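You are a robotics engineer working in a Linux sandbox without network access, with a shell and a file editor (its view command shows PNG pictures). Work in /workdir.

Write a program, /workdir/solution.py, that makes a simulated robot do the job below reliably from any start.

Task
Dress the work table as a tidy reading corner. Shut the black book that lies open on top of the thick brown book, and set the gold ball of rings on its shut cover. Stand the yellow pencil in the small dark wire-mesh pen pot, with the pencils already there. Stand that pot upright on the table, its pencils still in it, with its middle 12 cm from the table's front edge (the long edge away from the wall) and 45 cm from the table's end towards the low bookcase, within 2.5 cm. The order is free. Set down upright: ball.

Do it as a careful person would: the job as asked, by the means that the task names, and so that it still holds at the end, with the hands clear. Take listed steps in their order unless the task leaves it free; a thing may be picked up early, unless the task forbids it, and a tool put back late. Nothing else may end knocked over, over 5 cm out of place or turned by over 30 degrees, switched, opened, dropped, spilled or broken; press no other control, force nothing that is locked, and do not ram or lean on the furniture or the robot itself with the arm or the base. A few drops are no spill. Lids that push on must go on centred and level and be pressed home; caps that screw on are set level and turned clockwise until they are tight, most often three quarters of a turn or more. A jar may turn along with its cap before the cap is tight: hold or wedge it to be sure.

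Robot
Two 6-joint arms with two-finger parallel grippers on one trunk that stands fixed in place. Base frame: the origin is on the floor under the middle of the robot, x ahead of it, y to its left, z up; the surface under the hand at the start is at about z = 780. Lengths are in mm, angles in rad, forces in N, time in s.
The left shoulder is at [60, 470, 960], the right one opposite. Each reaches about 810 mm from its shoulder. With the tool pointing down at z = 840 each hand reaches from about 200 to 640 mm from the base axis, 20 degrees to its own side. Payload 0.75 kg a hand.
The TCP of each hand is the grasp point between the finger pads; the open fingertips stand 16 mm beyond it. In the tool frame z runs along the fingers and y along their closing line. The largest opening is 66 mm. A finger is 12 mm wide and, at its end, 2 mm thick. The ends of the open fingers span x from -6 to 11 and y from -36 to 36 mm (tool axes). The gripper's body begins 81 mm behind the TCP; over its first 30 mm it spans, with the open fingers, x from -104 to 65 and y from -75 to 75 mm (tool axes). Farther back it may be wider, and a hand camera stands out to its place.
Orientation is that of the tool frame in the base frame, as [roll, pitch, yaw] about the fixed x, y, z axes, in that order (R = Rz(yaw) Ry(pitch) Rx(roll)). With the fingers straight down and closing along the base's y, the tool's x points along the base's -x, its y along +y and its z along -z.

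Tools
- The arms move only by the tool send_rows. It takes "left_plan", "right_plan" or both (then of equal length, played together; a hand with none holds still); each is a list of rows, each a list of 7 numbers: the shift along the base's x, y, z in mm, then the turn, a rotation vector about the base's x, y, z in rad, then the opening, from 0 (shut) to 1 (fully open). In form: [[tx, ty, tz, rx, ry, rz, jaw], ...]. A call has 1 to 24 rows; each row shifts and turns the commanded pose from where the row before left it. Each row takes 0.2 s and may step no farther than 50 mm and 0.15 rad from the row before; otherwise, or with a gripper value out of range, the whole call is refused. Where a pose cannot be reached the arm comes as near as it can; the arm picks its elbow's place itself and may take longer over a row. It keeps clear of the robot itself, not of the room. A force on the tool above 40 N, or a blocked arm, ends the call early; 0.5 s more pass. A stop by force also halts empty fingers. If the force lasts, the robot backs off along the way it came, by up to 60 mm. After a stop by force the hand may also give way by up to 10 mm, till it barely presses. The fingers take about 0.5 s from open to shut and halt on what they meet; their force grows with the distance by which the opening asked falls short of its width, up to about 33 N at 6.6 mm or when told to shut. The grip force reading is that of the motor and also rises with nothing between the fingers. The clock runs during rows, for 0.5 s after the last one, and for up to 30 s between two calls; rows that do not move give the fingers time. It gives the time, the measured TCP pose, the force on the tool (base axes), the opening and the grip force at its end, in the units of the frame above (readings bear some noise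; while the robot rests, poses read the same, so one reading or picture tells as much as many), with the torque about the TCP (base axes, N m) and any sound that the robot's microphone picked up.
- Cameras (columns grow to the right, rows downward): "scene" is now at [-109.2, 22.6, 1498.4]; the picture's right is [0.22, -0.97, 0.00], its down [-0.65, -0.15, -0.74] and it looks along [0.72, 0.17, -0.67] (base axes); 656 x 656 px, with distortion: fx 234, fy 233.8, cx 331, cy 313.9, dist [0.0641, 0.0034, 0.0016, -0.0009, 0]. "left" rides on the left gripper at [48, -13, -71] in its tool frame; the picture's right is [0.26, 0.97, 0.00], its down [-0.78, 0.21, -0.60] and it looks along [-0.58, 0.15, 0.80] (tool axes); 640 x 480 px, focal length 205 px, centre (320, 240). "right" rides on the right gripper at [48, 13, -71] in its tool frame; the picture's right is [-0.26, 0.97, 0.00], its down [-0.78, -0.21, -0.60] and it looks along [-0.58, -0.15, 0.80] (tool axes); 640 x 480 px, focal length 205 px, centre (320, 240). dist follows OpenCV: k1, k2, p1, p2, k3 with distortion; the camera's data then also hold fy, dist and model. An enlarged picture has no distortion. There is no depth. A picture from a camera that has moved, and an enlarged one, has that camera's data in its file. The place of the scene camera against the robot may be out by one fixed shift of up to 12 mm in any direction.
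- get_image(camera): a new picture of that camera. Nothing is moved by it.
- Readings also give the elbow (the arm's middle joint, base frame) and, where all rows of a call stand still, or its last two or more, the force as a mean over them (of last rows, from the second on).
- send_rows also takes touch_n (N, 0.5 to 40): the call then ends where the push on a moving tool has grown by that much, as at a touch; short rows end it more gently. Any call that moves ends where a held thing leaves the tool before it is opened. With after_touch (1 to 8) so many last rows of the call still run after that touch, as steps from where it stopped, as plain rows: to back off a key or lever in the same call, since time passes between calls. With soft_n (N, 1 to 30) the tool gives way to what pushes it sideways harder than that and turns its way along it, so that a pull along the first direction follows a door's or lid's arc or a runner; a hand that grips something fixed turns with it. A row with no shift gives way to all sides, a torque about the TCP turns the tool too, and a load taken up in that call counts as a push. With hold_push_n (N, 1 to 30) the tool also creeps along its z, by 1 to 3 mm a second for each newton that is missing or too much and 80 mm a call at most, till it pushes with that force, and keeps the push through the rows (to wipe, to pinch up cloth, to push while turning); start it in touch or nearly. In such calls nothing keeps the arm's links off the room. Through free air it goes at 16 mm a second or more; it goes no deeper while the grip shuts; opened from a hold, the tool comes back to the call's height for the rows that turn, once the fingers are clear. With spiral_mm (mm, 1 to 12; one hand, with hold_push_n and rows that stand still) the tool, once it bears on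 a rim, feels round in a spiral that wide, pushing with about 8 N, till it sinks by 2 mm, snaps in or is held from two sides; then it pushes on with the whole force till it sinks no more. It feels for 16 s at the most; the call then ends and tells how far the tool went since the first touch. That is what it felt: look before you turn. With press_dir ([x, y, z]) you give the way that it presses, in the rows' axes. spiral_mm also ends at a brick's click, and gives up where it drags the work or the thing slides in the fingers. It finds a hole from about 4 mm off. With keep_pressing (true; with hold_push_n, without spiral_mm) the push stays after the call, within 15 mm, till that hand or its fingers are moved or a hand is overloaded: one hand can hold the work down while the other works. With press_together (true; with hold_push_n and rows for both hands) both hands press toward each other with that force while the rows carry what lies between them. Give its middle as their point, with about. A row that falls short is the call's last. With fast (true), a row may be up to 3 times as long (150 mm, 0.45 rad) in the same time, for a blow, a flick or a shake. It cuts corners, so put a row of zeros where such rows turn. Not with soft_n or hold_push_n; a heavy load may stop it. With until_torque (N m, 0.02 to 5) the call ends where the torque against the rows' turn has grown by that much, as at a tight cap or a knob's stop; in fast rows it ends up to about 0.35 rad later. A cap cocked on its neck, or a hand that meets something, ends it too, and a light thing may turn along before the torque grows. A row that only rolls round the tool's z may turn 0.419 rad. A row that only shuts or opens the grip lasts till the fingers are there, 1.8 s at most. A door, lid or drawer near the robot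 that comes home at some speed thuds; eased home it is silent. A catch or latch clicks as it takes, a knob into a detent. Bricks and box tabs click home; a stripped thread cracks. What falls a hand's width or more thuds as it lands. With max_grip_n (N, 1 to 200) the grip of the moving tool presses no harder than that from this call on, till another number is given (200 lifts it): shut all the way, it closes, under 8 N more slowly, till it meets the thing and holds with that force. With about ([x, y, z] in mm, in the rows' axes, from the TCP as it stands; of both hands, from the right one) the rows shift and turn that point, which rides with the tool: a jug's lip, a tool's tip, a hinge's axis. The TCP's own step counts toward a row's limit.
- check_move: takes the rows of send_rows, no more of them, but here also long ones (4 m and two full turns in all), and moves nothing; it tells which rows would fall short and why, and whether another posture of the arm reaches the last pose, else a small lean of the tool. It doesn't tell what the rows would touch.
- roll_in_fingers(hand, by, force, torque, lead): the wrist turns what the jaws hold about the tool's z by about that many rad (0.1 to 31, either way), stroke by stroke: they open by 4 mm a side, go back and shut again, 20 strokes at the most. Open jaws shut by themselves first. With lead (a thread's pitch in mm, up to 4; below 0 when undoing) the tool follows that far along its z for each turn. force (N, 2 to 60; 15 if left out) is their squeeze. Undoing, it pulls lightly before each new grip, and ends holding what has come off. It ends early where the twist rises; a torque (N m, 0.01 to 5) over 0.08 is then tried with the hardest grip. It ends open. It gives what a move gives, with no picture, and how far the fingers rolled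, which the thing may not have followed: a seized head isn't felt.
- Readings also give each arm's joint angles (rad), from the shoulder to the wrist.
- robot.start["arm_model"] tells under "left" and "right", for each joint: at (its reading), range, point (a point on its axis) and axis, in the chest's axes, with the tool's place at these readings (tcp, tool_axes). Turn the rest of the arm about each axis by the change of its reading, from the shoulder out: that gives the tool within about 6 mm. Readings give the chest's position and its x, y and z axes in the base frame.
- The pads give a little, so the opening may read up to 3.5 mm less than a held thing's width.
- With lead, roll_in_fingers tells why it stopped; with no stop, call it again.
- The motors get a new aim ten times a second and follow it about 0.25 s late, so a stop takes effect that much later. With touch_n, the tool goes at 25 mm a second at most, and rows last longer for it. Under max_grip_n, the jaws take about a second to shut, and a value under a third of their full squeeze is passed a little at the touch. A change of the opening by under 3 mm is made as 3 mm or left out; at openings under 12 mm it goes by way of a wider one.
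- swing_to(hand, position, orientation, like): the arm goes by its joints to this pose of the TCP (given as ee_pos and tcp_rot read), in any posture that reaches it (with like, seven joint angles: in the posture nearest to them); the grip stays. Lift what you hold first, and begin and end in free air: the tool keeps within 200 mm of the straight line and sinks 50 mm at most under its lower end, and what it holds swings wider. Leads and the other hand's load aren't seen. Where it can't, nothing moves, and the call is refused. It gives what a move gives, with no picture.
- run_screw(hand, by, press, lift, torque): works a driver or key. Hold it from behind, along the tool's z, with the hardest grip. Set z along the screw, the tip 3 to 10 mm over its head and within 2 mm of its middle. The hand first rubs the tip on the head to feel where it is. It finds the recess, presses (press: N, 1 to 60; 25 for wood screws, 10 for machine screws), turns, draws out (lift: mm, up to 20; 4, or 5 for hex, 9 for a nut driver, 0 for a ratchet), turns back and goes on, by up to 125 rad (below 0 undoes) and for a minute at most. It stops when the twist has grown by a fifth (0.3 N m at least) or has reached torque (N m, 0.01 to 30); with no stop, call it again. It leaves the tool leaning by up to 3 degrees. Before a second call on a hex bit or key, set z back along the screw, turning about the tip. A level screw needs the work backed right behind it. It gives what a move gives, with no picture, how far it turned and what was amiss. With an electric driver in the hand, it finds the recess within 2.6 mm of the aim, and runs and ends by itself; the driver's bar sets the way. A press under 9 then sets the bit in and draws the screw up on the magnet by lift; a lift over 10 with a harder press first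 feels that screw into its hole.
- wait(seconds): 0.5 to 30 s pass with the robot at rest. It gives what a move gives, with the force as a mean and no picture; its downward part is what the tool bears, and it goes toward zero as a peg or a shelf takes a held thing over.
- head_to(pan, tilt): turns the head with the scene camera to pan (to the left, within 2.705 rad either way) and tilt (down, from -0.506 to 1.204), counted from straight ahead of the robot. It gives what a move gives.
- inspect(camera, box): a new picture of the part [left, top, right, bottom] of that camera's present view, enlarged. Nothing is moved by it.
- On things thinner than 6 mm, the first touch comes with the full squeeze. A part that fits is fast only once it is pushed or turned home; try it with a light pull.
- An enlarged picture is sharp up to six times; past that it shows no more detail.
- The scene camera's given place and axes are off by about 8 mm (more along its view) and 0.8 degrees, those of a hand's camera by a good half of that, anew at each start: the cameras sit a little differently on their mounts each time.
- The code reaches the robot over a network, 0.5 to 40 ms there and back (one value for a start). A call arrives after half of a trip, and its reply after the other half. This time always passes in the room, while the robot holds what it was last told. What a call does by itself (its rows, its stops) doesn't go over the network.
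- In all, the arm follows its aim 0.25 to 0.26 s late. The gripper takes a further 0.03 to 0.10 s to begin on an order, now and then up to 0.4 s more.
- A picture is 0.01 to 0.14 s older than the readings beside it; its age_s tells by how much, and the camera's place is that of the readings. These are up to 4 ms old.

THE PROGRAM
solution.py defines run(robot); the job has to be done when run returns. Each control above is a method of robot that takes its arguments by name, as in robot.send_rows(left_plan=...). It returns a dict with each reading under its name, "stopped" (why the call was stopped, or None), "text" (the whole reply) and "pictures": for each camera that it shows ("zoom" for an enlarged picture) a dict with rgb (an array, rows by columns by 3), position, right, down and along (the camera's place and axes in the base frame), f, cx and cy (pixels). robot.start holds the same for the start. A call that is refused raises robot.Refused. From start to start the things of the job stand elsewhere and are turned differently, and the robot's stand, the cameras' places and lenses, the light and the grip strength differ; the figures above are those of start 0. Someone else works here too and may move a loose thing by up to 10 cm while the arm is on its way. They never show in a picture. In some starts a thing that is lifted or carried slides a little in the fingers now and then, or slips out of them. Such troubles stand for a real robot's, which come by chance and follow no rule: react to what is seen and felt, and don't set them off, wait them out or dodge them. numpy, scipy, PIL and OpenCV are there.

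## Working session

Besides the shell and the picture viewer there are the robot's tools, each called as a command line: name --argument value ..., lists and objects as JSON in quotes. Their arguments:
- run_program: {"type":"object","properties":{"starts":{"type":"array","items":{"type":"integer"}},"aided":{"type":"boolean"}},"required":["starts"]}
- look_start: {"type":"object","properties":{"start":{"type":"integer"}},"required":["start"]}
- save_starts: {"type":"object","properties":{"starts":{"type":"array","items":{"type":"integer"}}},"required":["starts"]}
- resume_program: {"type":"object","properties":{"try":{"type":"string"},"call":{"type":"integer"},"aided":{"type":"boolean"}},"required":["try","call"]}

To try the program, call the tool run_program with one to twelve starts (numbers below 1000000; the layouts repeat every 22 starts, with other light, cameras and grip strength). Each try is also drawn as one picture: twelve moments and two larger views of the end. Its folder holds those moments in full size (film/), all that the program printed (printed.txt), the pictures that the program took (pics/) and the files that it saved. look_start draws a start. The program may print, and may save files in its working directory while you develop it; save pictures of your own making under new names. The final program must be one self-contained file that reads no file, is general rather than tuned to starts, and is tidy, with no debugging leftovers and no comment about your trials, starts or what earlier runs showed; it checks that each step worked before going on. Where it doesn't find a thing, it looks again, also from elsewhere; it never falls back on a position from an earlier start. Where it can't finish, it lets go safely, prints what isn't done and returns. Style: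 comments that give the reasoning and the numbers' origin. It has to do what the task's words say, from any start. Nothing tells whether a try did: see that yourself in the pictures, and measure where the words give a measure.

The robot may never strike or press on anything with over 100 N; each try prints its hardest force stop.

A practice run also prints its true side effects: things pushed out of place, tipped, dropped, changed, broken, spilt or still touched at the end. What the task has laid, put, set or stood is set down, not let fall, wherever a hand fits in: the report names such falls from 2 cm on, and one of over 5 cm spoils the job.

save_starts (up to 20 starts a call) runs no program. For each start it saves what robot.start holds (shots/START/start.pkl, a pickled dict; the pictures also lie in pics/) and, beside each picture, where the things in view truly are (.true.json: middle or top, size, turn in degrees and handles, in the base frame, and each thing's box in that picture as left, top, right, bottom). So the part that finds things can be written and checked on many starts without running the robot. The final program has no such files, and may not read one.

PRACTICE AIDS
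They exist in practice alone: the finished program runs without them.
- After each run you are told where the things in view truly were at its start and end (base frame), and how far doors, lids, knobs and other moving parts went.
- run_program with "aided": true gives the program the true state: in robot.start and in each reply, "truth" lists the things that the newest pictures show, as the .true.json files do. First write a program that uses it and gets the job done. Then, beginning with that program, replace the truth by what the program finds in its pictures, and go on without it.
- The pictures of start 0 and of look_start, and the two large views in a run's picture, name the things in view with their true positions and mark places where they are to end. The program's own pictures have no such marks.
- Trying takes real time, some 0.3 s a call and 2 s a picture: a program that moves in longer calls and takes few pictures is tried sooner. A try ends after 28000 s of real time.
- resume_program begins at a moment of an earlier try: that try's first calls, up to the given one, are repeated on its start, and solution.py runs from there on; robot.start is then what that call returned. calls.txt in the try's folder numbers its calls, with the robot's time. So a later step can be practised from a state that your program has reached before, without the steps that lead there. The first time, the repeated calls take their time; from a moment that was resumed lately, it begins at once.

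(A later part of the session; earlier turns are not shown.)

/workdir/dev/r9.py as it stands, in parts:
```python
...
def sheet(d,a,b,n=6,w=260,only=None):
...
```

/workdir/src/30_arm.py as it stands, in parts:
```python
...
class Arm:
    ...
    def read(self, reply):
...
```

```bash
cd /workdir && ./mk && cp solution.py dev/final_candidate4.py && diff dev/final_candidate3.py solution.py
```

```text
ok 2059 lines
557a558,559
>         # On the way down through free air, friction alone reads as up to 10 N from below.
>         self.bears = reply[self.side + "_force"][2] > 16
652c654
<         """Goes down to a pose at which it expects to meet something, and on till it stalls."""
---
>         """Goes down to a pose near which it expects to meet something, till it bears on it or stalls."""
662c664
<             if stalled or norm(self.chain.forward(self.q + owed)[0] - self.told[0]) > 22:
---
>             if self.bears or stalled or norm(self.chain.forward(self.q + owed)[0] - self.told[0]) > 22:
1902,1903c1904,1906
<         arm.follow([raised(down, 8)], 5)
<         arm.settle(raised(down, 8), 3.0, 3)
---
>         # It may have slid down by most of the pinch's depth, so the table is felt for from that high.
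>         arm.follow([raised(down, 20)], 5)
>         arm.settle(raised(down, 20), 3.0, 3)
```

run_program --starts '[240,241,242,243,244,245]'

```text
start 240: the program ran to its end; ended at 344 s after 223 calls; force stops 0; side effects: none; picture: runs/041_start240/film.png
truly, at the start (base frame, mm): pencil middle [548.0, 180.0, 784.0], turned -90.0 degrees; pen pot middle [530.0, 50.0, 829.0], turned -90.0 degrees; cover of marsh and meadowsweet middle [353.0, -152.0, 867.0], turned to 156.3 degrees (shut 0.0, open 185.0); ring ball ornament middle [317.0, -206.0, 829.0], turned 17.0 degrees; book middle [479.0, -151.0, 825.0], turned -90.0 degrees; work table top top [616.0, -100.0, 780.0], turned -90.0 degrees; inner swivel ring middle [317.0, -206.0, 829.0], turned to -0.0 degrees (shut 0.0, open 360.0); outer swivel ring middle [317.0, -206.0, 829.0], turned to -0.0 degrees (shut 0.0, open 360.0); middle swivel ring middle [317.0, -206.0, 829.0], turned to -0.0 degrees (shut 0.0, open 360.0); pages of marsh and meadowsweet middle [477.0, -151.0, 833.0], turned to -0.0 degrees (shut 0.0, open 180.0); cover of the far side of the moor middle [474.0, -150.0, 819.0], turned to -0.0 degrees (shut 0.0, open 185.0); pages of the far side of the moor middle [468.0, -150.0, 809.0], turned to -0.0 degrees (shut 0.0, open 180.0); book middle [470.0, -150.0, 790.0], turned -90.0 degrees; pencil middle [520.0, 34.0, 857.0], turned -91.0 degrees; pencil middle [533.0, 33.0, 856.0], turned -99.0 degrees; loan card middle [530.0, -360.0, 781.0], turned -96.0 degrees
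truly, at the end (base frame, mm): pencil middle [309.0, 132.0, 859.0], turned 99.0 degrees; pen pot middle [325.0, 148.0, 829.0], turned -96.0 degrees; cover of marsh and meadowsweet middle [482.0, -151.0, 837.0], turned to -0.0 degrees (shut 0.0, open 185.0); ring ball ornament middle [479.0, -152.0, 887.0], turned 40.0 degrees; book middle [478.0, -151.0, 825.0], turned -91.0 degrees; work table top top [616.0, -100.0, 780.0], turned -90.0 degrees; spray bottle trigger middle [543.0, -759.0, 1005.0], turned to -0.0 degrees (shut 0.0, open 20.0); sponge middle [520.0, -575.0, 796.0]; spray bottle middle [530.0, -725.0, 915.0], turned 110.0 degrees; rubber stamp middle [605.0, -465.0, 819.0], turned -78.0 degrees; loan card middle [530.0, -360.0, 781.0], turned -96.0 degrees; pencil middle [318.0, 132.0, 856.0], turned -93.0 degrees; pencil middle [330.0, 131.0, 856.0], turned -100.0 degrees; embosser lever middle [715.0, -465.0, 916.0], turned to -0.0 degrees (shut 0.0, open 34.0); microfibre cloth middle [626.0, 426.0, 783.0], its own corners [[456.0, 605.0, 783.0], [452.0, 278.0, 786.0], [778.0, 262.0, 783.0], [781.0, 586.0, 789.0]], 100% lying open
truly, parts that move: cover of marsh and meadowsweet turns from 0 (shut) to 185 (open) degrees: 156.3 at the start, -0 to 156.3 on the way, -0 at the end; inner swivel ring turns from 0 (shut) to 360 (open) degrees: -0 at the start, -0 to -0 on the way, -0 at the end; outer swivel ring turns from 0 (shut) to 360 (open) degrees: -0 at the start, -0 to -0 on the way, 0 at the end; middle swivel ring turns from 0 (shut) to 360 (open) degrees: -0 at the start, -0 to -0 on the way, 0 at the end; pages of marsh and meadowsweet turns from 0 (shut) to 180 (open) degrees: -0 at the start, -0 to -0 on the way, -0 at the end; cover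 of the far side of the moor turns from 0 (shut) to 185 (open) degrees: -0 at the start, -0 to -0 on the way, -0 at the end; pages of the far side of the moor turns from 0 (shut) to 180 (open) degrees: -0 at the start, -0 to -0 on the way, -0 at the end; spray bottle trigger turns from 0 (shut) to 20 (open) degrees: -0 at the start, -0 to -0 on the way, -0 at the end
The reading corner is dressed.

start 241: the program ran to its end; ended at 408 s after 258 calls; force stops 0; side effects: none; picture: runs/041_start241/film.png
truly, at the start (base frame, mm): pencil middle [548.0, 180.0, 784.0], turned -90.0 degrees; pen pot middle [530.0, 50.0, 829.0], turned -90.0 degrees; cover of marsh and meadowsweet middle [347.0, -151.0, 848.0], turned to 173.5 degrees (shut 0.0, open 185.0); ring ball ornament middle [243.0, -282.0, 829.0], turned 68.0 degrees; book middle [480.0, -151.0, 825.0], turned -90.0 degrees; work table top top [616.0, -100.0, 780.0], turned -90.0 degrees; inner swivel ring middle [243.0, -282.0, 829.0], turned to -0.0 degrees (shut 0.0, open 360.0); middle swivel ring middle [243.0, -282.0, 829.0], turned to -0.0 degrees (shut 0.0, open 360.0); outer swivel ring middle [243.0, -282.0, 829.0], turned to -0.0 degrees (shut 0.0, open 360.0); pages of marsh and meadowsweet middle [478.0, -151.0, 833.0], turned to -0.0 degrees (shut 0.0, open 180.0); cover of the far side of the moor middle [474.0, -150.0, 819.0], turned to -0.0 degrees (shut 0.0, open 185.0); pages of the far side of the moor middle [468.0, -150.0, 809.0], turned to -0.0 degrees (shut 0.0, open 180.0); book middle [470.0, -150.0, 790.0], turned -90.0 degrees; loan card middle [530.0, -360.0, 781.0], turned -96.0 degrees; pencil middle [520.0, 34.0, 857.0], turned -91.0 degrees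; pencil middle [533.0, 33.0, 856.0], turned -99.0 degrees
truly, at the end (base frame, mm): pencil middle [309.0, 134.0, 856.0], turned 88.0 degrees; pen pot middle [321.0, 149.0, 829.0], turned -94.0 degrees; cover of marsh and meadowsweet middle [483.0, -146.0, 837.0], turned to -0.0 degrees (shut 0.0, open 185.0); ring ball ornament middle [481.0, -148.0, 887.0], turned 69.0 degrees; book middle [480.0, -146.0, 825.0], turned -91.0 degrees; work table top top [616.0, -100.0, 780.0], turned -90.0 degrees; spray bottle trigger middle [543.0, -759.0, 1005.0], turned to -0.0 degrees (shut 0.0, open 20.0); sponge middle [520.0, -575.0, 796.0]; spray bottle middle [530.0, -725.0, 915.0], turned 110.0 degrees; loan card middle [530.0, -360.0, 781.0], turned -96.0 degrees; pencil middle [317.0, 133.0, 856.0], turned -93.0 degrees; pencil middle [328.0, 132.0, 856.0], turned -97.0 degrees; rubber stamp middle [605.0, -465.0, 819.0], turned -78.0 degrees
truly, parts that move: cover of marsh and meadowsweet turns from 0 (shut) to 185 (open) degrees: 173.5 at the start, -0 to 173.5 on the way, -0 at the end; inner swivel ring turns from 0 (shut) to 360 (open) degrees: -0 at the start, -0 to -0 on the way, -0 at the end; middle swivel ring turns from 0 (shut) to 360 (open) degrees: -0 at the start, -0 to -0 on the way, -0 at the end; outer swivel ring turns from 0 (shut) to 360 (open) degrees: -0 at the start, -0 to -0 on the way, -0 at the end; pages of marsh and meadowsweet turns from 0 (shut) to 180 (open) degrees: -0 at the start, -0 to -0 on the way, -0 at the end; cover of the far side of the moor turns from 0 (shut) to 185 (open) degrees: -0 at the start, -0 to -0 on the way, -0 at the end; pages of the far side of the moor turns from 0 (shut) to 180 (open) degrees: -0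 at the start, -0 to -0 on the way, -0 at the end; lamp shade turns from 0 (shut) to 55 (open) degrees: -0 at the start, -0 to -0 on the way, -0 at the end
Trying to stand the yellow pencil in the pot: the left arm was stopped: stopped in row 16 (left hand): the held thing left the tool; the commanded pose is now the measured one.
The reading corner is dressed.

start 242: the program ran to its end; ended at 342 s after 225 calls; force stops 0; side effects: blue pencil was pushed out of place; red pencil was pushed out of place; picture: runs/041_start242/film.png
truly, at the start (base frame, mm): pencil middle [575.0, 253.0, 784.0], turned -160.0 degrees; pen pot middle [580.0, 100.0, 829.0], turned -90.0 degrees; cover of marsh and meadowsweet middle [399.0, -102.0, 859.0], turned to 163.7 degrees (shut 0.0, open 185.0); ring ball ornament middle [319.0, -166.0, 828.0], turned -158.0 degrees; book middle [529.0, -101.0, 825.0], turned -90.0 degrees; work table top top [666.0, -50.0, 780.0], turned -90.0 degrees; inner swivel ring middle [319.0, -166.0, 828.0], turned to -0.0 degrees (shut 0.0, open 360.0); outer swivel ring middle [319.0, -166.0, 828.0], turned to -0.0 degrees (shut 0.0, open 360.0); middle swivel ring middle [319.0, -166.0, 828.0], turned to -0.0 degrees (shut 0.0, open 360.0); pencil middle [570.0, 84.0, 857.0], turned -91.0 degrees; pencil middle [583.0, 83.0, 856.0], turned -99.0 degrees; pages of marsh and meadowsweet middle [527.0, -101.0, 833.0], turned to -0.0 degrees (shut 0.0, open 180.0); cover of the far side of the moor middle [524.0, -100.0, 819.0], turned to -0.0 degrees (shut 0.0, open 185.0); pages of the far side of the moor middle [518.0, -100.0, 809.0], turned to -0.0 degrees (shut 0.0, open 180.0); book middle [520.0, -100.0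, 790.0], turned -90.0 degrees
truly, at the end (base frame, mm): pencil middle [384.0, 228.0, 870.0], turned 86.0 degrees; pen pot middle [380.0, 197.0, 829.0], turned -88.0 degrees; cover of marsh and meadowsweet middle [535.0, -97.0, 837.0], turned to -0.0 degrees (shut 0.0, open 185.0); ring ball ornament middle [532.0, -94.0, 887.0], turned -157.0 degrees; book middle [532.0, -97.0, 825.0], turned -91.0 degrees; work table top top [666.0, -50.0, 780.0], turned -90.0 degrees; spray bottle trigger middle [592.0, -710.0, 1005.0], turned to -0.0 degrees (shut 0.0, open 20.0); pencil middle [365.0, 208.0, 857.0], turned 109.0 degrees; pencil middle [363.0, 195.0, 857.0], turned 156.0 degrees; spray bottle middle [580.0, -675.0, 915.0], turned 110.0 degrees; sponge middle [570.0, -525.0, 796.0]
truly, parts that move: cover of marsh and meadowsweet turns from 0 (shut) to 185 (open) degrees: 163.7 at the start, -0 to 163.7 on the way, -0 at the end; inner swivel ring turns from 0 (shut) to 360 (open) degrees: -0 at the start, -0 to -0 on the way, 0 at the end; outer swivel ring turns from 0 (shut) to 360 (open) degrees: -0 at the start, -0 to -0 on the way, 0 at the end; middle swivel ring turns from 0 (shut) to 360 (open) degrees: -0 at the start, -0 to -0 on the way, 0 at the end; pages of marsh and meadowsweet turns from 0 (shut) to 180 (open) degrees: -0 at the start, -0 to -0 on the way, -0 at the end; cover of the far side of the moor turns from 0 (shut) to 185 (open) degrees: -0 at the start, -0 to -0 on the way, -0 at the end; pages of the far side of the moor turns from 0 (shut) to 180 (open) degrees: -0 at the start, -0 to -0 on the way, -0 at the end; spray bottle trigger turns from 0 (shut) to 20 (open) degrees: -0 at the start, -0 to -0 on the way, -0 at the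 end
The reading corner is dressed.

start 243: the program ran to its end; ended at 335 s after 220 calls; force stops 0; side effects: none; picture: runs/041_start243/film.png
truly, at the start (base frame, mm): pencil middle [548.0, 180.0, 784.0], turned -90.0 degrees; pen pot middle [530.0, 50.0, 829.0], turned -90.0 degrees; cover of marsh and meadowsweet middle [351.0, -152.0, 864.0], turned to 158.9 degrees (shut 0.0, open 185.0); ring ball ornament middle [306.0, -109.0, 828.0], turned -1.0 degrees; book middle [479.0, -151.0, 825.0], turned -90.0 degrees; work table top top [616.0, -100.0, 780.0], turned -90.0 degrees; middle swivel ring middle [306.0, -109.0, 828.0], turned to -0.0 degrees (shut 0.0, open 360.0); outer swivel ring middle [306.0, -109.0, 828.0], turned to -0.0 degrees (shut 0.0, open 360.0); inner swivel ring middle [306.0, -109.0, 828.0], turned to -0.0 degrees (shut 0.0, open 360.0); pages of marsh and meadowsweet middle [477.0, -151.0, 833.0], turned to -0.0 degrees (shut 0.0, open 180.0); cover of the far side of the moor middle [474.0, -150.0, 819.0], turned to -0.0 degrees (shut 0.0, open 185.0); pages of the far side of the moor middle [468.0, -150.0, 809.0], turned to -0.0 degrees (shut 0.0, open 180.0); book middle [470.0, -150.0, 790.0], turned -90.0 degrees; pencil middle [520.0, 34.0, 857.0], turned -91.0 degrees; pencil middle [533.0, 33.0, 856.0], turned -99.0 degrees
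truly, at the end (base frame, mm): pencil middle [306.0, 133.0, 858.0], turned 96.0 degrees; pen pot middle [323.0, 150.0, 829.0], turned -93.0 degrees; cover of marsh and meadowsweet middle [485.0, -147.0, 837.0], turned to -0.0 degrees (shut 0.0, open 185.0); ring ball ornament middle [480.0, -148.0, 887.0], turned -1.0 degrees; book middle [481.0, -147.0, 825.0], turned -91.0 degrees; work table top top [616.0, -100.0, 780.0], turned -90.0 degrees; spray bottle trigger middle [542.0, -760.0, 1005.0], turned to -0.0 degrees (shut 0.0, open 20.0); sponge middle [520.0, -575.0, 796.0]; spray bottle middle [530.0, -725.0, 915.0], turned 110.0 degrees; loan card middle [530.0, -360.0, 781.0], turned -96.0 degrees; rubber stamp middle [605.0, -465.0, 819.0], turned -78.0 degrees
truly, parts that move: cover of marsh and meadowsweet turns from 0 (shut) to 185 (open) degrees: 158.9 at the start, -0 to 158.9 on the way, -0 at the end; middle swivel ring turns from 0 (shut) to 360 (open) degrees: -0 at the start, -0 to -0 on the way, -0 at the end; outer swivel ring turns from 0 (shut) to 360 (open) degrees: -0 at the start, -0 to -0 on the way, -0 at the end; inner swivel ring turns from 0 (shut) to 360 (open) degrees: -0 at the start, -0 to -0 on the way, -0 at the end; pages of marsh and meadowsweet turns from 0 (shut) to 180 (open) degrees: -0 at the start, -0 to -0 on the way, -0 at the end; cover of the far side of the moor turns from 0 (shut) to 185 (open) degrees: -0 at the start, -0 to -0 on the way, -0 at the end; pages of the far side of the moor turns from 0 (shut) to 180 (open) degrees: -0 at the start, -0 to -0 on the way, -0 at the end; spray bottle trigger turns from 0 (shut) to 20 (open) degrees: -0 at the start, -0 to -0 on the way, -0 at the end
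The reading corner is dressed.

start 244: the program ran to its end; ended at 347 s after 216 calls; force stops 0; side effects: none; picture: runs/041_start244/film.png
truly, at the start (base frame, mm): pencil middle [538.0, 144.0, 784.0], turned -43.0 degrees; pen pot middle [530.0, 0.0, 829.0], turned -90.0 degrees; cover of marsh and meadowsweet middle [346.0, -201.0, 841.0], turned to 179.0 degrees (shut 0.0, open 185.0); ring ball ornament middle [274.0, -204.0, 810.0], turned 98.0 degrees; book middle [479.0, -201.0, 825.0], turned -90.0 degrees; work table top top [616.0, -150.0, 780.0], turned -90.0 degrees; middle swivel ring middle [274.0, -204.0, 810.0], turned to 28.2 degrees (shut 0.0, open 360.0); inner swivel ring middle [274.0, -204.0, 810.0], turned to -10.3 degrees (shut 0.0, open 360.0); outer swivel ring middle [274.0, -204.0, 810.0], turned to 64.8 degrees (shut 0.0, open 360.0); pencil middle [520.0, -16.0, 857.0], turned -91.0 degrees; pencil middle [533.0, -17.0, 856.0], turned -99.0 degrees; pages of marsh and meadowsweet middle [477.0, -201.0, 833.0], turned to -0.0 degrees (shut 0.0, open 180.0); cover of the far side of the moor middle [474.0, -200.0, 819.0], turned to -0.0 degrees (shut 0.0, open 185.0); pages of the far side of the moor middle [468.0, -200.0, 809.0], turned to -0.0 degrees (shut 0.0, open 180.0); book middle [470.0, -200.0, 790.0], turned -90.0 degrees
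truly, at the end (base frame, mm): pencil middle [319.0, 80.0, 856.0], turned 98.0 degrees; pen pot middle [329.0, 97.0, 829.0], turned -80.0 degrees; cover of marsh and meadowsweet middle [483.0, -198.0, 837.0], turned to -0.0 degrees (shut 0.0, open 185.0); ring ball ornament middle [476.0, -197.0, 887.0], turned 82.0 degrees; book middle [479.0, -197.0, 825.0], turned -91.0 degrees; work table top top [616.0, -150.0, 780.0], turned -90.0 degrees; spray bottle trigger middle [542.0, -810.0, 1005.0], turned to -0.0 degrees (shut 0.0, open 20.0); sponge middle [520.0, -625.0, 796.0]; loan card middle [530.0, -410.0, 781.0], turned -96.0 degrees; middle swivel ring middle [476.0, -197.0, 887.0], turned to 32.4 degrees (shut 0.0, open 360.0); inner swivel ring middle [476.0, -197.0, 887.0], turned to -13.1 degrees (shut 0.0, open 360.0); outer swivel ring middle [476.0, -197.0, 887.0], turned to 70.5 degrees (shut 0.0, open 360.0); spray bottle middle [530.0, -775.0, 915.0], turned 110.0 degrees; rubber stamp middle [605.0, -515.0, 819.0], turned -78.0 degrees; pages of marsh and meadowsweet middle [477.0, -197.0, 833.0], turned to -0.0 degrees (shut 0.0, open 180.0)
truly, parts that move: cover of marsh and meadowsweet turns from 0 (shut) to 185 (open) degrees: 179 at the start, -0 to 179 on the way, -0 at the end; middle swivel ring turns from 0 (shut) to 360 (open) degrees: 28.2 at the start, 28.2 to 32.4 on the way, 32.4 at the end; inner swivel ring turns from 0 (shut) to 360 (open) degrees: -10.3 at the start, -13.1 to -10.3 on the way, -13.1 at the end; outer swivel ring turns from 0 (shut) to 360 (open) degrees: 64.8 at the start, 64.8 to 70.5 on the way, 70.5 at the end; pages of marsh and meadowsweet turns from 0 (shut) to 180 (open) degrees: -0 at the start, -0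 to -0 on the way, -0 at the end; cover of the far side of the moor turns from 0 (shut) to 185 (open) degrees: -0 at the start, -0 to -0 on the way, -0 at the end; pages of the far side of the moor turns from 0 (shut) to 180 (open) degrees: -0 at the start, -0 to -0 on the way, -0 at the end; spray bottle trigger turns from 0 (shut) to 20 (open) degrees: -0 at the start, -0 to -0 on the way, -0 at the end
The reading corner is dressed.

start 245: the program ran to its end; ended at 437 s after 276 calls; force stops 0; side effects: none; picture: runs/041_start245/film.png
truly, at the start (base frame, mm): pencil middle [565.0, 171.0, 784.0], turned 30.0 degrees; pen pot middle [530.0, 50.0, 829.0], turned -90.0 degrees; cover of marsh and meadowsweet middle [611.0, -151.0, 834.0], turned to 185.0 degrees (shut 0.0, open 185.0); ring ball ornament middle [316.0, -203.0, 828.0], turned -52.0 degrees; book middle [478.0, -146.0, 825.0], turned 88.0 degrees; middle swivel ring middle [316.0, -203.0, 828.0], turned to -0.0 degrees (shut 0.0, open 360.0); outer swivel ring middle [316.0, -203.0, 828.0], turned to -0.0 degrees (shut 0.0, open 360.0); inner swivel ring middle [316.0, -203.0, 828.0], turned to -0.0 degrees (shut 0.0, open 360.0); pages of marsh and meadowsweet middle [480.0, -146.0, 833.0], turned to -0.0 degrees (shut 0.0, open 180.0); cover of the far side of the moor middle [474.0, -150.0, 819.0], turned to -0.0 degrees (shut 0.0, open 185.0); pages of the far side of the moor middle [468.0, -150.0, 809.0], turned to -0.0 degrees (shut 0.0, open 180.0); book middle [470.0, -150.0, 790.0], turned -90.0 degrees; loan card middle [530.0, -360.0, 781.0], turned -96.0 degrees; pencil middle [520.0, 34.0, 857.0], turned -91.0 degrees; pencil middle [533.0, 33.0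, 856.0], turned -99.0 degrees; loan card middle [635.0, -350.0, 781.0], turned -86.0 degrees
truly, at the end (base frame, mm): pencil middle [310.0, 135.0, 856.0], turned 90.0 degrees; pen pot middle [322.0, 150.0, 829.0], turned -91.0 degrees; cover of marsh and meadowsweet middle [475.0, -143.0, 837.0], turned to -0.0 degrees (shut 0.0, open 185.0); ring ball ornament middle [477.0, -141.0, 887.0], turned -121.0 degrees; book middle [478.0, -143.0, 825.0], turned 89.0 degrees; work table top top [616.0, -100.0, 780.0], turned -90.0 degrees; spray bottle trigger middle [543.0, -759.0, 1005.0], turned to -0.0 degrees (shut 0.0, open 20.0); sponge middle [520.0, -575.0, 796.0]; spray bottle middle [530.0, -725.0, 915.0], turned 110.0 degrees; loan card middle [530.0, -360.0, 781.0], turned -96.0 degrees; rubber stamp middle [605.0, -465.0, 819.0], turned -78.0 degrees
truly, parts that move: cover of marsh and meadowsweet turns from 0 (shut) to 185 (open) degrees: 185 at the start, -0 to 185 on the way, -0 at the end; middle swivel ring turns from 0 (shut) to 360 (open) degrees: -0 at the start, -0 to -0 on the way, 0 at the end; outer swivel ring turns from 0 (shut) to 360 (open) degrees: -0 at the start, -0 to -0 on the way, 0 at the end; inner swivel ring turns from 0 (shut) to 360 (open) degrees: -0 at the start, -0 to -0 on the way, 0 at the end; pages of marsh and meadowsweet turns from 0 (shut) to 180 (open) degrees: -0 at the start, -0 to -0 on the way, -0 at the end; cover of the far side of the moor turns from 0 (shut) to 185 (open) degrees: -0 at the start, -0 to -0 on the way, -0 at the end; pages of the far side of the moor turns from 0 (shut) to 180 (open) degrees: -0 at the start, -0 to -0 on the way, -0 at the end; embosser lever turns from 0 (shut) to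 34 (open) degrees: -0 at the start, -0 to -0 on the way, -0 at the end
Trying to set the ball on the book: the ball is not where it should be.
The reading corner is dressed.
```

View /workdir/runs/041_start242/film.png

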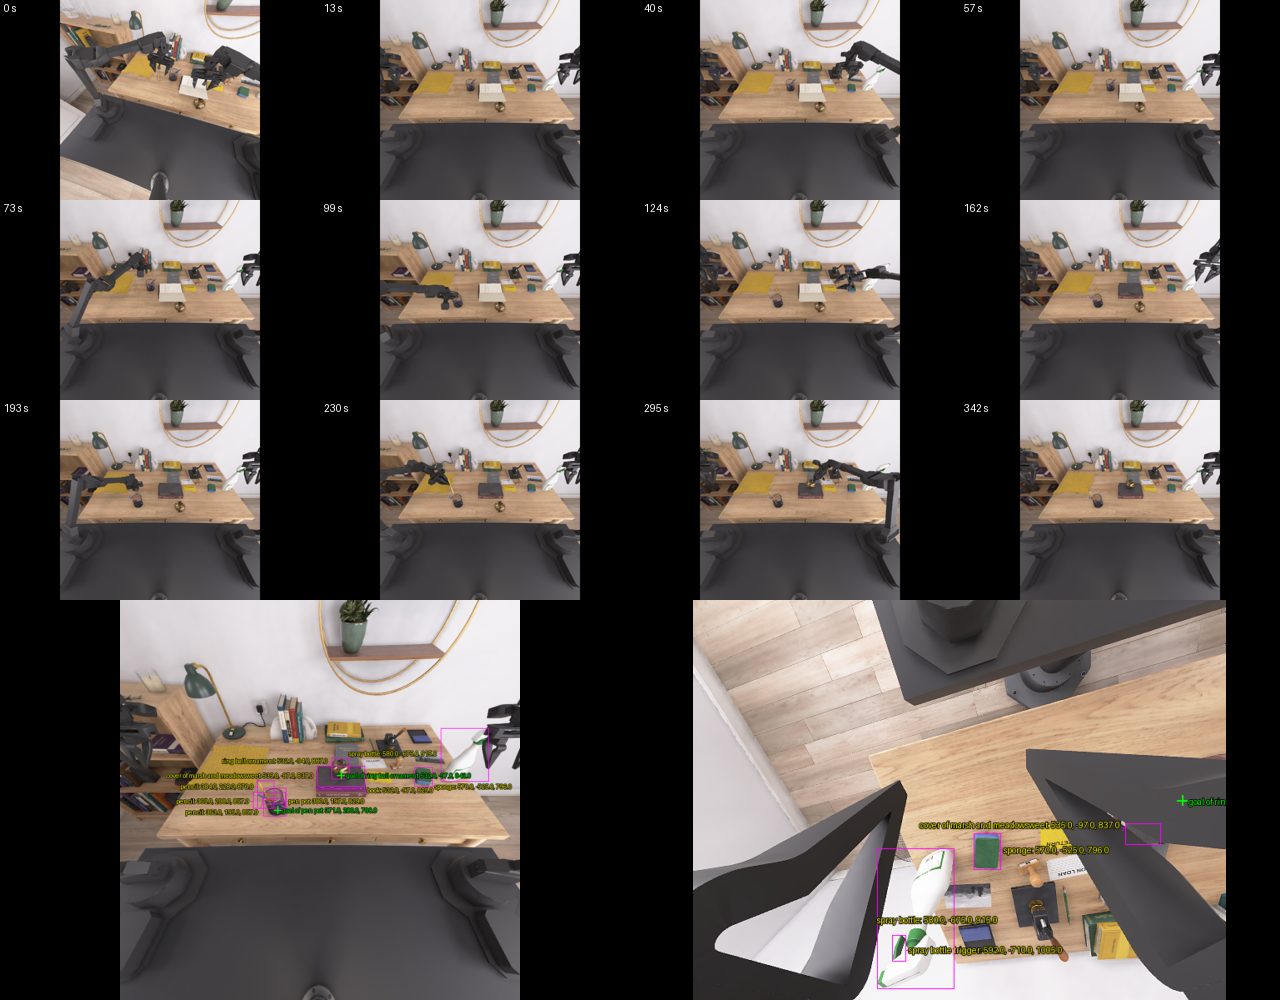

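```bash
cd /workdir && cat dev/r9.py; ls runs/041_start242/pics | grep png | tr '\n' ' '; sed -n 55,90p runs/041_start242/calls.txt | tr '\n' ';'
```

```text
import sys,glob,os,cv2,numpy as np
def sheet(d,a,b,n=6,w=260,only=None):
    ims=[]
    for f in sorted(glob.glob(f'/workdir/runs/{d}/pics/*.png')):
        k=int(os.path.basename(f)[:3])
        if a<=k<b and (only is None or k in only):
            im=cv2.resize(cv2.imread(f),(w,w*3//4),interpolation=cv2.INTER_AREA); cv2.putText(im,d[-3:]+' '+os.path.basename(f)[:-4],(3,16),0,.5,(0,0,255),2); ims.append(im)
    ims+=[ims[0]*0]*(-len(ims)%n)
    return np.vstack([np.hstack(ims[i:i+n]) for i in range(0,len(ims),n)])
000_left.png 000_right.png 000_scene.png 003_scene.png 010_zoom.png 011_zoom.png 012_zoom.png 016_zoom.png 018_zoom.png 022_left.png 027_left.png 031_zoom.png 033_zoom.png 038_right.png 043_right.png 044_zoom.png 047_left.png 049_right.png 051_left.png 052_zoom.png 054_zoom.png 055_zoom.png 056_zoom.png 057_zoom.png 058_zoom.png 059_zoom.png 067_left.png 070_left.png 071_zoom.png 076_zoom.png 085_left.png 097_zoom.png 098_zoom.png 099_zoom.png 100_zoom.png 101_zoom.png 102_zoom.png 103_zoom.png 108_right.png 111_right.png 114_zoom.png 121_right.png 130_zoom.png 131_zoom.png 132_zoom.png 133_zoom.png 134_zoom.png 135_zoom.png 136_zoom.png 141_left.png 144_left.png 145_zoom.png 169_left.png 170_zoom.png 173_left.png 179_zoom.png 186_zoom.png 187_zoom.png 188_zoom.png 189_zoom.png 190_zoom.png 191_zoom.png 192_zoom.png 196_right.png 197_zoom.png 202_right.png 205_right.png 206_zoom.png 210_zoom.png 223_right.png 228_right.png 229_zoom.png 232_right.png 233_zoom.png 244_zoom.png 245_zoom.png 246_zoom.png 247_zoom.png 248_zoom.png 249_zoom.png 250_zoom.png 254_right.png 255_zoom.png 55 74.4 s get_image;56 76.8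 s send_rows;57 77.7 s send_rows;58 77.7 s get_image;59 79.0 s inspect;60 80.6 s send_rows;61 81.3 s send_rows;62 82.8 s send_rows;63 82.8 s inspect;64 84.2 s send_rows;65 86.5 s send_rows;66 87.2 s send_rows;67 87.9 s send_rows;68 92.9 s send_rows;69 93.8 s send_rows;70 93.8 s get_image;71 96.9 s send_rows;72 99.0 s send_rows;73 99.7 s send_rows;74 101.1 s send_rows;75 103.6 s send_rows;76 104.9 s send_rows;77 110.2 s send_rows;78 114.8 s send_rows;79 114.8 s inspect;80 114.8 s inspect;81 114.8 s inspect;82 115.8 s inspect;83 117.4 s inspect;84 117.7 s inspect;85 118.7 s inspect;86 120.4 s send_rows;87 123.6 s send_rows;88 124.5 s send_rows;89 124.5 s get_image;90 127.5 s send_rows;
```

```bash
cd /workdir && python - <<'E'
exec(open('dev/r9.py').read())
cv2.imwrite('pics/a.png',sheet('041_start242',0,300,4,400,only=[56,70,71,76,85,100,134,170,173,179,190,248]))
E
```

```text
(no output)
```

View /workdir/pics/a.png

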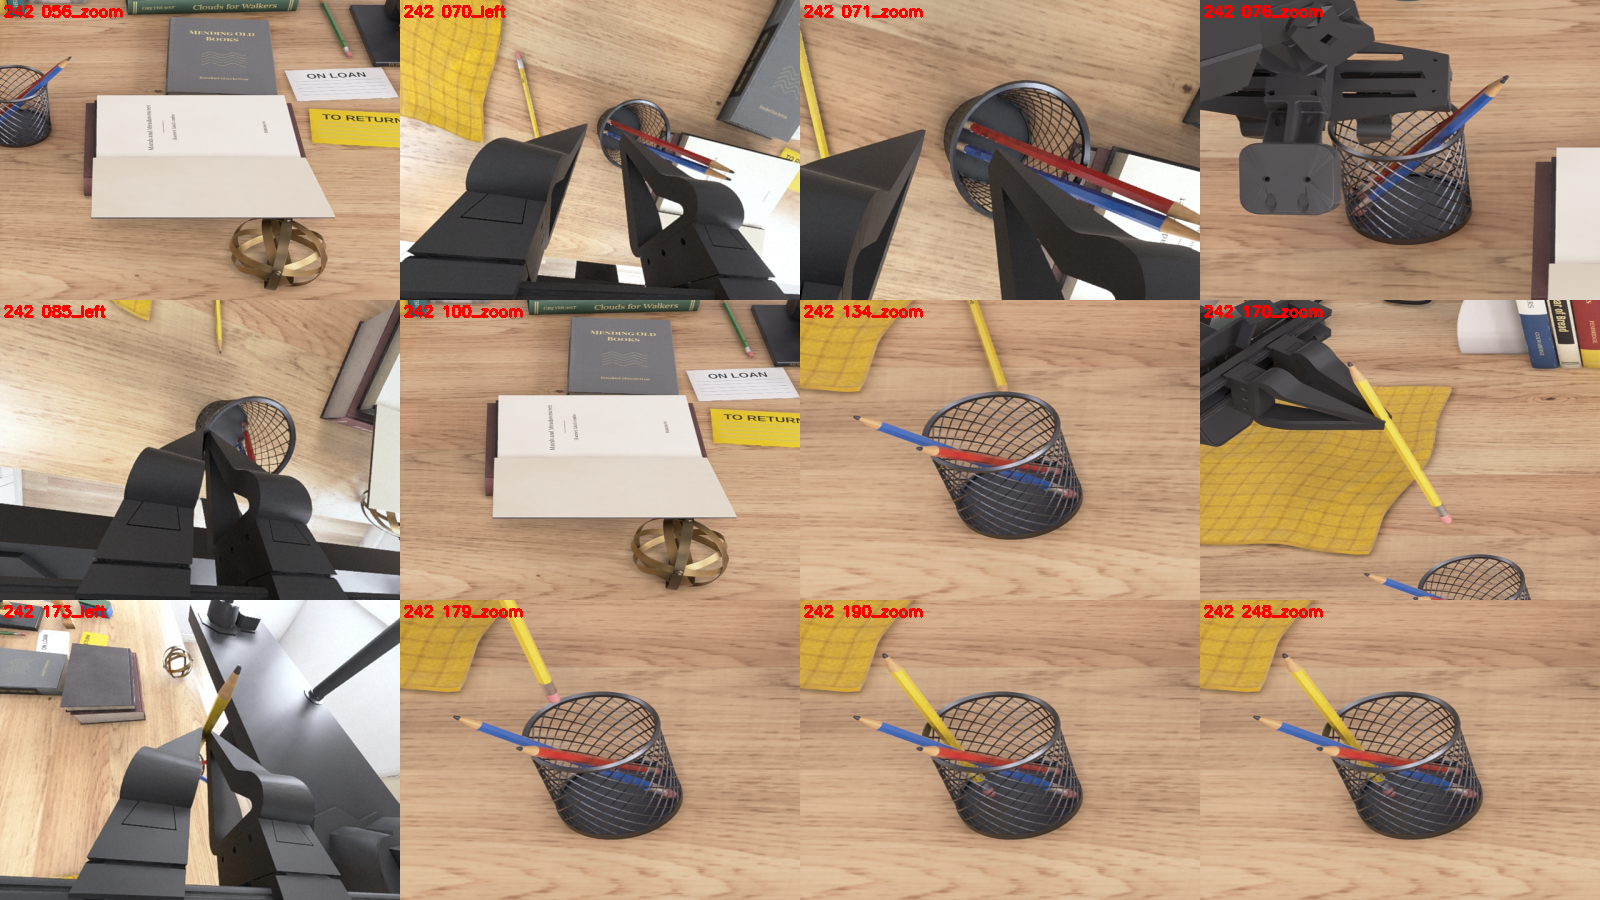

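```bash
cd /workdir && cat > solution.py <<'E'
def run(robot):
    s=robot.start
    print([s.get('left_'+k) for k in ('ee_pos','tcp_rot','force','gripper_width','grip_force')])
    r=robot.inspect(camera='scene',box=[230,230,370,370])
    for t in r['truth']['things'] if isinstance(r['truth'],dict) else r['truth']:
        if t['name'] in('pen pot','pencil'): print({k:v for k,v in t.items() if k in('name','centre','tilt','yaw')})
E
```

```text
(no output)
```

resume_program --try "041_start242" --call 67 --aided true

```text
start 242: the program ran to its end; ended at 88 s after 1 calls; force stops 0; side effects: pen pot is still touched; picture: runs/042_start242/film.png
truly, at the start (base frame, mm): pencil middle [575.0, 253.0, 784.0], turned -160.0 degrees; pen pot middle [580.0, 100.0, 829.0], turned -90.0 degrees; cover of marsh and meadowsweet middle [399.0, -102.0, 859.0], turned to 163.7 degrees (shut 0.0, open 185.0); ring ball ornament middle [319.0, -166.0, 828.0], turned -158.0 degrees; book middle [529.0, -101.0, 825.0], turned -90.0 degrees; work table top top [666.0, -50.0, 780.0], turned -90.0 degrees; outer swivel ring middle [319.0, -166.0, 828.0], turned to -0.0 degrees (shut 0.0, open 360.0); inner swivel ring middle [319.0, -166.0, 828.0], turned to -0.0 degrees (shut 0.0, open 360.0); middle swivel ring middle [319.0, -166.0, 828.0], turned to -0.0 degrees (shut 0.0, open 360.0); pencil middle [570.0, 84.0, 857.0], turned -91.0 degrees; pencil middle [583.0, 83.0, 856.0], turned -99.0 degrees; pages of marsh and meadowsweet middle [527.0, -101.0, 833.0], turned to -0.0 degrees (shut 0.0, open 180.0); cover of the far side of the moor middle [524.0, -100.0, 819.0], turned to -0.0 degrees (shut 0.0, open 185.0); pages of the far side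 of the moor middle [518.0, -100.0, 809.0], turned to -0.0 degrees (shut 0.0, open 180.0); book middle [520.0, -100.0, 790.0], turned -90.0 degrees
truly, at the end (base frame, mm): pencil middle [575.0, 253.0, 784.0], turned -160.0 degrees; pen pot middle [577.0, 103.0, 847.0], turned -94.0 degrees; cover of marsh and meadowsweet middle [399.0, -102.0, 859.0], turned to 163.7 degrees (shut 0.0, open 185.0); ring ball ornament middle [319.0, -166.0, 828.0], turned -158.0 degrees; book middle [529.0, -101.0, 825.0], turned -90.0 degrees; work table top top [666.0, -50.0, 780.0], turned -90.0 degrees; pencil middle [565.0, 88.0, 875.0], turned -97.0 degrees; pencil middle [579.0, 86.0, 874.0], turned -106.0 degrees; pages of marsh and meadowsweet middle [527.0, -101.0, 833.0], turned to -0.0 degrees (shut 0.0, open 180.0); cover of the far side of the moor middle [524.0, -100.0, 819.0], turned to -0.0 degrees (shut 0.0, open 185.0); pages of the far side of the moor middle [518.0, -100.0, 809.0], turned to -0.0 degrees (shut 0.0, open 180.0); book middle [520.0, -100.0, 790.0], turned -90.0 degrees; middle work table drawer middle [587.0, -50.0, 661.0], slid to 0.0 (shut 0.0, open 637.0); left work table drawer middle [587.0, 361.0, 661.0], slid to 0.0 (shut 0.0, open 637.0); pages of mending old books middle [735.0, -148.0, 798.0], turned to -0.0 degrees (shut 0.0, open 180.0); cover of mending old books middle [735.0, -154.0, 805.0], turned to -0.0 degrees (shut 0.0, open 185.0)
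truly, parts that move: cover of marsh and meadowsweet turns from 0 (shut) to 185 (open) degrees: 163.7 at the start, 163.7 to 163.7 on the way, 163.7 at the end; outer swivel ring turns from 0 (shut) to 360 (open) degrees: -0 at the start, -0 to -0 on the way, -0 at the end; inner swivel ring turns from 0 (shut) to 360 (open) degrees: -0 at the start, -0 to -0 on the way, -0 at the end; middle swivel ring turns from 0 (shut) to 360 (open) degrees: -0 at the start, -0 to -0 on the way, -0 at the end; pages of marsh and meadowsweet turns from 0 (shut) to 180 (open) degrees: -0 at the start, -0 to -0 on the way, -0 at the end; cover of the far side of the moor turns from 0 (shut) to 185 (open) degrees: -0 at the start, -0 to -0 on the way, -0 at the end; pages of the far side of the moor turns from 0 (shut) to 180 (open) degrees: -0 at the start, -0 to -0 on the way, -0 at the end; lamp shade turns from 0 (shut) to 55 (open) degrees: -0 at the start, -0 to -0 on the way, -0 at the end
[[575.6, 147.5, 882.2], [3.076, -0.339, 0.161], [23.4, -18.1, -2.0], 5.0, 27.9]
{'name': 'pencil', 'centre': [575.0, 253.0, 784.0], 'yaw': -160.0, 'tilt': 0}
{'name': 'pen pot', 'centre': [577.0, 103.0, 847.0], 'yaw': -94.0, 'tilt': 1}
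{'name': 'pencil', 'centre': [565.0, 88.0, 875.0], 'yaw': -97.0, 'tilt': 58}
{'name': 'pencil', 'centre': [579.0, 86.0, 874.0], 'yaw': -106.0, 'tilt': 56}
```

resume_program --try "041_start242" --call 68 --aided true

```text
start 242: the program ran to its end; ended at 93 s after 1 calls; force stops 0; side effects: blue pencil was pushed out of place; red pencil was pushed out of place; pen pot is still touched; red pencil is still touched; picture: runs/043_start242/film.png
truly, at the start (base frame, mm): pencil middle [575.0, 253.0, 784.0], turned -160.0 degrees; pen pot middle [580.0, 100.0, 829.0], turned -90.0 degrees; cover of marsh and meadowsweet middle [399.0, -102.0, 859.0], turned to 163.7 degrees (shut 0.0, open 185.0); ring ball ornament middle [319.0, -166.0, 828.0], turned -158.0 degrees; book middle [529.0, -101.0, 825.0], turned -90.0 degrees; work table top top [666.0, -50.0, 780.0], turned -90.0 degrees; outer swivel ring middle [319.0, -166.0, 828.0], turned to -0.0 degrees (shut 0.0, open 360.0); inner swivel ring middle [319.0, -166.0, 828.0], turned to -0.0 degrees (shut 0.0, open 360.0); middle swivel ring middle [319.0, -166.0, 828.0], turned to -0.0 degrees (shut 0.0, open 360.0); pencil middle [570.0, 84.0, 857.0], turned -91.0 degrees; pencil middle [583.0, 83.0, 856.0], turned -99.0 degrees; pages of marsh and meadowsweet middle [527.0, -101.0, 833.0], turned to -0.0 degrees (shut 0.0, open 180.0); cover of the far side of the moor middle [524.0, -100.0, 819.0], turned to -0.0 degrees (shut 0.0, open 185.0); pages of the far side of the moor middle [518.0, -100.0, 809.0], turned to -0.0 degrees (shut 0.0, open 180.0); book middle [520.0, -100.0, 790.0], turned -90.0 degrees
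truly, at the end (base frame, mm): pencil middle [575.0, 253.0, 784.0], turned -160.0 degrees; pen pot middle [379.0, 198.0, 852.0], turned -89.0 degrees; cover of marsh and meadowsweet middle [399.0, -102.0, 859.0], turned to 163.7 degrees (shut 0.0, open 185.0); ring ball ornament middle [319.0, -166.0, 828.0], turned -158.0 degrees; book middle [529.0, -101.0, 825.0], turned -90.0 degrees; work table top top [666.0, -50.0, 780.0], turned -90.0 degrees; pencil middle [353.0, 186.0, 888.0], turned 138.0 degrees; pencil middle [362.0, 175.0, 888.0], turned 165.0 degrees; left work table drawer middle [587.0, 361.0, 661.0], slid to 0.0 (shut 0.0, open 637.0); pages of marsh and meadowsweet middle [527.0, -101.0, 833.0], turned to -0.0 degrees (shut 0.0, open 180.0); cover of the far side of the moor middle [524.0, -100.0, 819.0], turned to -0.0 degrees (shut 0.0, open 185.0); pages of the far side of the moor middle [518.0, -100.0, 809.0], turned to -0.0 degrees (shut 0.0, open 180.0); spray bottle trigger middle [592.0, -710.0, 1005.0], turned to -0.0 degrees (shut 0.0, open 20.0); book middle [520.0, -100.0, 790.0], turned -90.0 degrees; microfibre cloth middle [676.0, 476.0, 783.0], its own corners [[506.0, 655.0, 783.0], [502.0, 328.0, 786.0], [828.0, 311.0, 783.0], [831.0, 636.0, 789.0]], 100% lying open; inner swivel ring middle [319.0, -166.0, 828.0], turned to -0.0 degrees (shut 0.0, open 360.0)
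truly, parts that move: cover of marsh and meadowsweet turns from 0 (shut) to 185 (open) degrees: 163.7 at the start, 163.7 to 163.7 on the way, 163.7 at the end; outer swivel ring turns from 0 (shut) to 360 (open) degrees: -0 at the start, -0 to -0 on the way, -0 at the end; inner swivel ring turns from 0 (shut) to 360 (open) degrees: -0 at the start, -0 to -0 on the way, -0 at the end; middle swivel ring turns from 0 (shut) to 360 (open) degrees: -0 at the start, -0 to -0 on the way, -0 at the end; pages of marsh and meadowsweet turns from 0 (shut) to 180 (open) degrees: -0 at the start, -0 to -0 on the way, -0 at the end; cover of the far side of the moor turns from 0 (shut) to 185 (open) degrees: -0 at the start, -0 to -0 on the way, -0 at the end; pages of the far side of the moor turns from 0 (shut) to 180 (open) degrees: -0 at the start, -0 to -0 on the way, -0 at the end; middle work table drawer slides from 0 (shut) to 637 (open) mm: 0 at the start, 0 to 0 on the way, 0 at the end
[[367.8, 242.6, 901.0], [3.079, -0.368, 0.182], [10.7, -10.8, -2.1], 3.6, 27.9]
{'name': 'pencil', 'centre': [575.0, 253.0, 784.0], 'yaw': -160.0, 'tilt': 0}
{'name': 'pen pot', 'centre': [379.0, 198.0, 852.0], 'yaw': -89.0, 'tilt': 4}
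{'name': 'pencil', 'centre': [353.0, 186.0, 888.0], 'yaw': 138.0, 'tilt': 93}
{'name': 'pencil', 'centre': [362.0, 175.0, 888.0], 'yaw': 165.0, 'tilt': 103}
```

```bash
cd /workdir && cat > solution.py <<'E'
import numpy as np
def run(robot):
    for i in range(11):
        s=robot.send_rows(left_plan=[[-207.8/22,95.1/22,0,0,0,0,0]]*2)
        r=robot.inspect(camera='scene',box=[200,220,370,390])
        T=[t for t in (r['truth']['things'] if isinstance(r['truth'],dict) else r['truth']) if t['name'] in('pen pot','pencil') and t['centre'][2]>800]
        p=[t for t in T if t['name']=='pen pot'][0]
        print(i,s['left_gripper_width'],(np.array(p['centre'])-s['left_ee_pos']).round().tolist(),p['centre'][2],p['tilt'],[((np.array(t['centre'])-p['centre']).tolist(),t['yaw']) for t in T if t is not p],s['stopped'] or '')
E
```

```text
(no output)
```

resume_program --try "041_start242" --call 67 --aided true

```text
start 242: the program ran to its end; ended at 98 s after 22 calls; force stops 0; side effects: blue pencil was pushed out of place; red pencil was pushed out of place; pen pot is still touched; red pencil is still touched; blue pencil is still touched; picture: runs/044_start242/film.png
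truly, at the start (base frame, mm): pencil middle [575.0, 253.0, 784.0], turned -160.0 degrees; pen pot middle [580.0, 100.0, 829.0], turned -90.0 degrees; cover of marsh and meadowsweet middle [399.0, -102.0, 859.0], turned to 163.7 degrees (shut 0.0, open 185.0); ring ball ornament middle [319.0, -166.0, 828.0], turned -158.0 degrees; book middle [529.0, -101.0, 825.0], turned -90.0 degrees; work table top top [666.0, -50.0, 780.0], turned -90.0 degrees; outer swivel ring middle [319.0, -166.0, 828.0], turned to -0.0 degrees (shut 0.0, open 360.0); inner swivel ring middle [319.0, -166.0, 828.0], turned to -0.0 degrees (shut 0.0, open 360.0); middle swivel ring middle [319.0, -166.0, 828.0], turned to -0.0 degrees (shut 0.0, open 360.0); pencil middle [570.0, 84.0, 857.0], turned -91.0 degrees; pencil middle [583.0, 83.0, 856.0], turned -99.0 degrees; pages of marsh and meadowsweet middle [527.0, -101.0, 833.0], turned to -0.0 degrees (shut 0.0, open 180.0); cover of the far side of the moor middle [524.0, -100.0, 819.0], turned to -0.0 degrees (shut 0.0, open 185.0); pages of the far side of the moor middle [518.0, -100.0, 809.0], turned to -0.0 degrees (shut 0.0, open 180.0); book middle [520.0, -100.0, 790.0], turned -90.0 degrees
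truly, at the end (base frame, mm): pencil middle [575.0, 253.0, 784.0], turned -160.0 degrees; pen pot middle [385.0, 195.0, 855.0], turned -86.0 degrees; cover of marsh and meadowsweet middle [399.0, -102.0, 859.0], turned to 163.7 degrees (shut 0.0, open 185.0); ring ball ornament middle [319.0, -166.0, 828.0], turned -158.0 degrees; book middle [529.0, -101.0, 825.0], turned -90.0 degrees; work table top top [666.0, -50.0, 780.0], turned -90.0 degrees; pencil middle [388.0, 187.0, 895.0], turned 113.0 degrees; pencil middle [377.0, 183.0, 894.0], turned 121.0 degrees; left work table drawer middle [587.0, 361.0, 661.0], slid to 0.0 (shut 0.0, open 637.0); pages of marsh and meadowsweet middle [527.0, -101.0, 833.0], turned to -0.0 degrees (shut 0.0, open 180.0); cover of the far side of the moor middle [524.0, -100.0, 819.0], turned to -0.0 degrees (shut 0.0, open 185.0); pages of the far side of the moor middle [518.0, -100.0, 809.0], turned to -0.0 degrees (shut 0.0, open 180.0); book middle [520.0, -100.0, 790.0], turned -90.0 degrees; spray bottle trigger middle [592.0, -710.0, 1005.0], turned to -0.0 degrees (shut 0.0, open 20.0); microfibre cloth middle [676.0, 476.0, 783.0], its own corners [[506.0, 655.0, 783.0], [502.0, 328.0, 786.0], [828.0, 311.0, 783.0], [831.0, 636.0, 789.0]], 100% lying open; inner swivel ring middle [319.0, -166.0, 828.0], turned to -0.0 degrees (shut 0.0, open 360.0)
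truly, parts that move: cover of marsh and meadowsweet turns from 0 (shut) to 185 (open) degrees: 163.7 at the start, 163.7 to 163.7 on the way, 163.7 at the end; outer swivel ring turns from 0 (shut) to 360 (open) degrees: -0 at the start, -0 to -0 on the way, -0 at the end; inner swivel ring turns from 0 (shut) to 360 (open) degrees: -0 at the start, -0 to -0 on the way, -0 at the end; middle swivel ring turns from 0 (shut) to 360 (open) degrees: -0 at the start, -0 to -0 on the way, -0 at the end; pages of marsh and meadowsweet turns from 0 (shut) to 180 (open) degrees: -0 at the start, -0 to -0 on the way, -0 at the end; cover of the far side of the moor turns from 0 (shut) to 185 (open) degrees: -0 at the start, -0 to -0 on the way, -0 at the end; pages of the far side of the moor turns from 0 (shut) to 180 (open) degrees: -0 at the start, -0 to -0 on the way, -0 at the end; middle work table drawer slides from 0 (shut) to 637 (open) mm: 0 at the start, 0 to 0 on the way, 0 at the end
0 5.0 [2.0, -45.0, -35.0] 850.0 1 [([-12.0, -15.0, 28.0], -97.0), ([1.0, -17.0, 27.0], -106.0)] 
1 5.0 [2.0, -46.0, -35.0] 852.0 1 [([-11.0, -14.0, 28.0], -98.0), ([2.0, -16.0, 27.0], -106.0)] 
2 5.0 [2.0, -46.0, -35.0] 854.0 2 [([-12.0, -14.0, 28.0], -98.0), ([1.0, -16.0, 27.0], -107.0)] 
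3 5.0 [1.0, -46.0, -35.0] 856.0 2 [([-11.0, -14.0, 28.0], -98.0), ([2.0, -16.0, 28.0], -107.0)] 
4 3.6 [10.0, -46.0, -48.0] 845.0 6 [([4.0, -9.0, 39.0], 111.0), ([-4.0, -12.0, 38.0], 113.0)] 
5 3.3 [11.0, -46.0, -48.0] 847.0 6 [([4.0, -9.0, 40.0], 113.0), ([-7.0, -13.0, 38.0], 121.0)] 
6 3.3 [11.0, -46.0, -48.0] 849.0 6 [([4.0, -9.0, 40.0], 113.0), ([-7.0, -13.0, 38.0], 121.0)] 
7 3.3 [12.0, -46.0, -48.0] 850.0 6 [([3.0, -9.0, 40.0], 113.0), ([-8.0, -13.0, 39.0], 121.0)] 
8 3.3 [12.0, -47.0, -49.0] 851.0 7 [([4.0, -8.0, 40.0], 113.0), ([-8.0, -12.0, 39.0], 121.0)] 
9 3.3 [12.0, -47.0, -48.0] 853.0 7 [([3.0, -8.0, 40.0], 113.0), ([-8.0, -12.0, 39.0], 121.0)] 
10 3.3 [12.0, -47.0, -48.0] 855.0 7 [([3.0, -8.0, 40.0], 113.0), ([-8.0, -12.0, 39.0], 121.0)]
```

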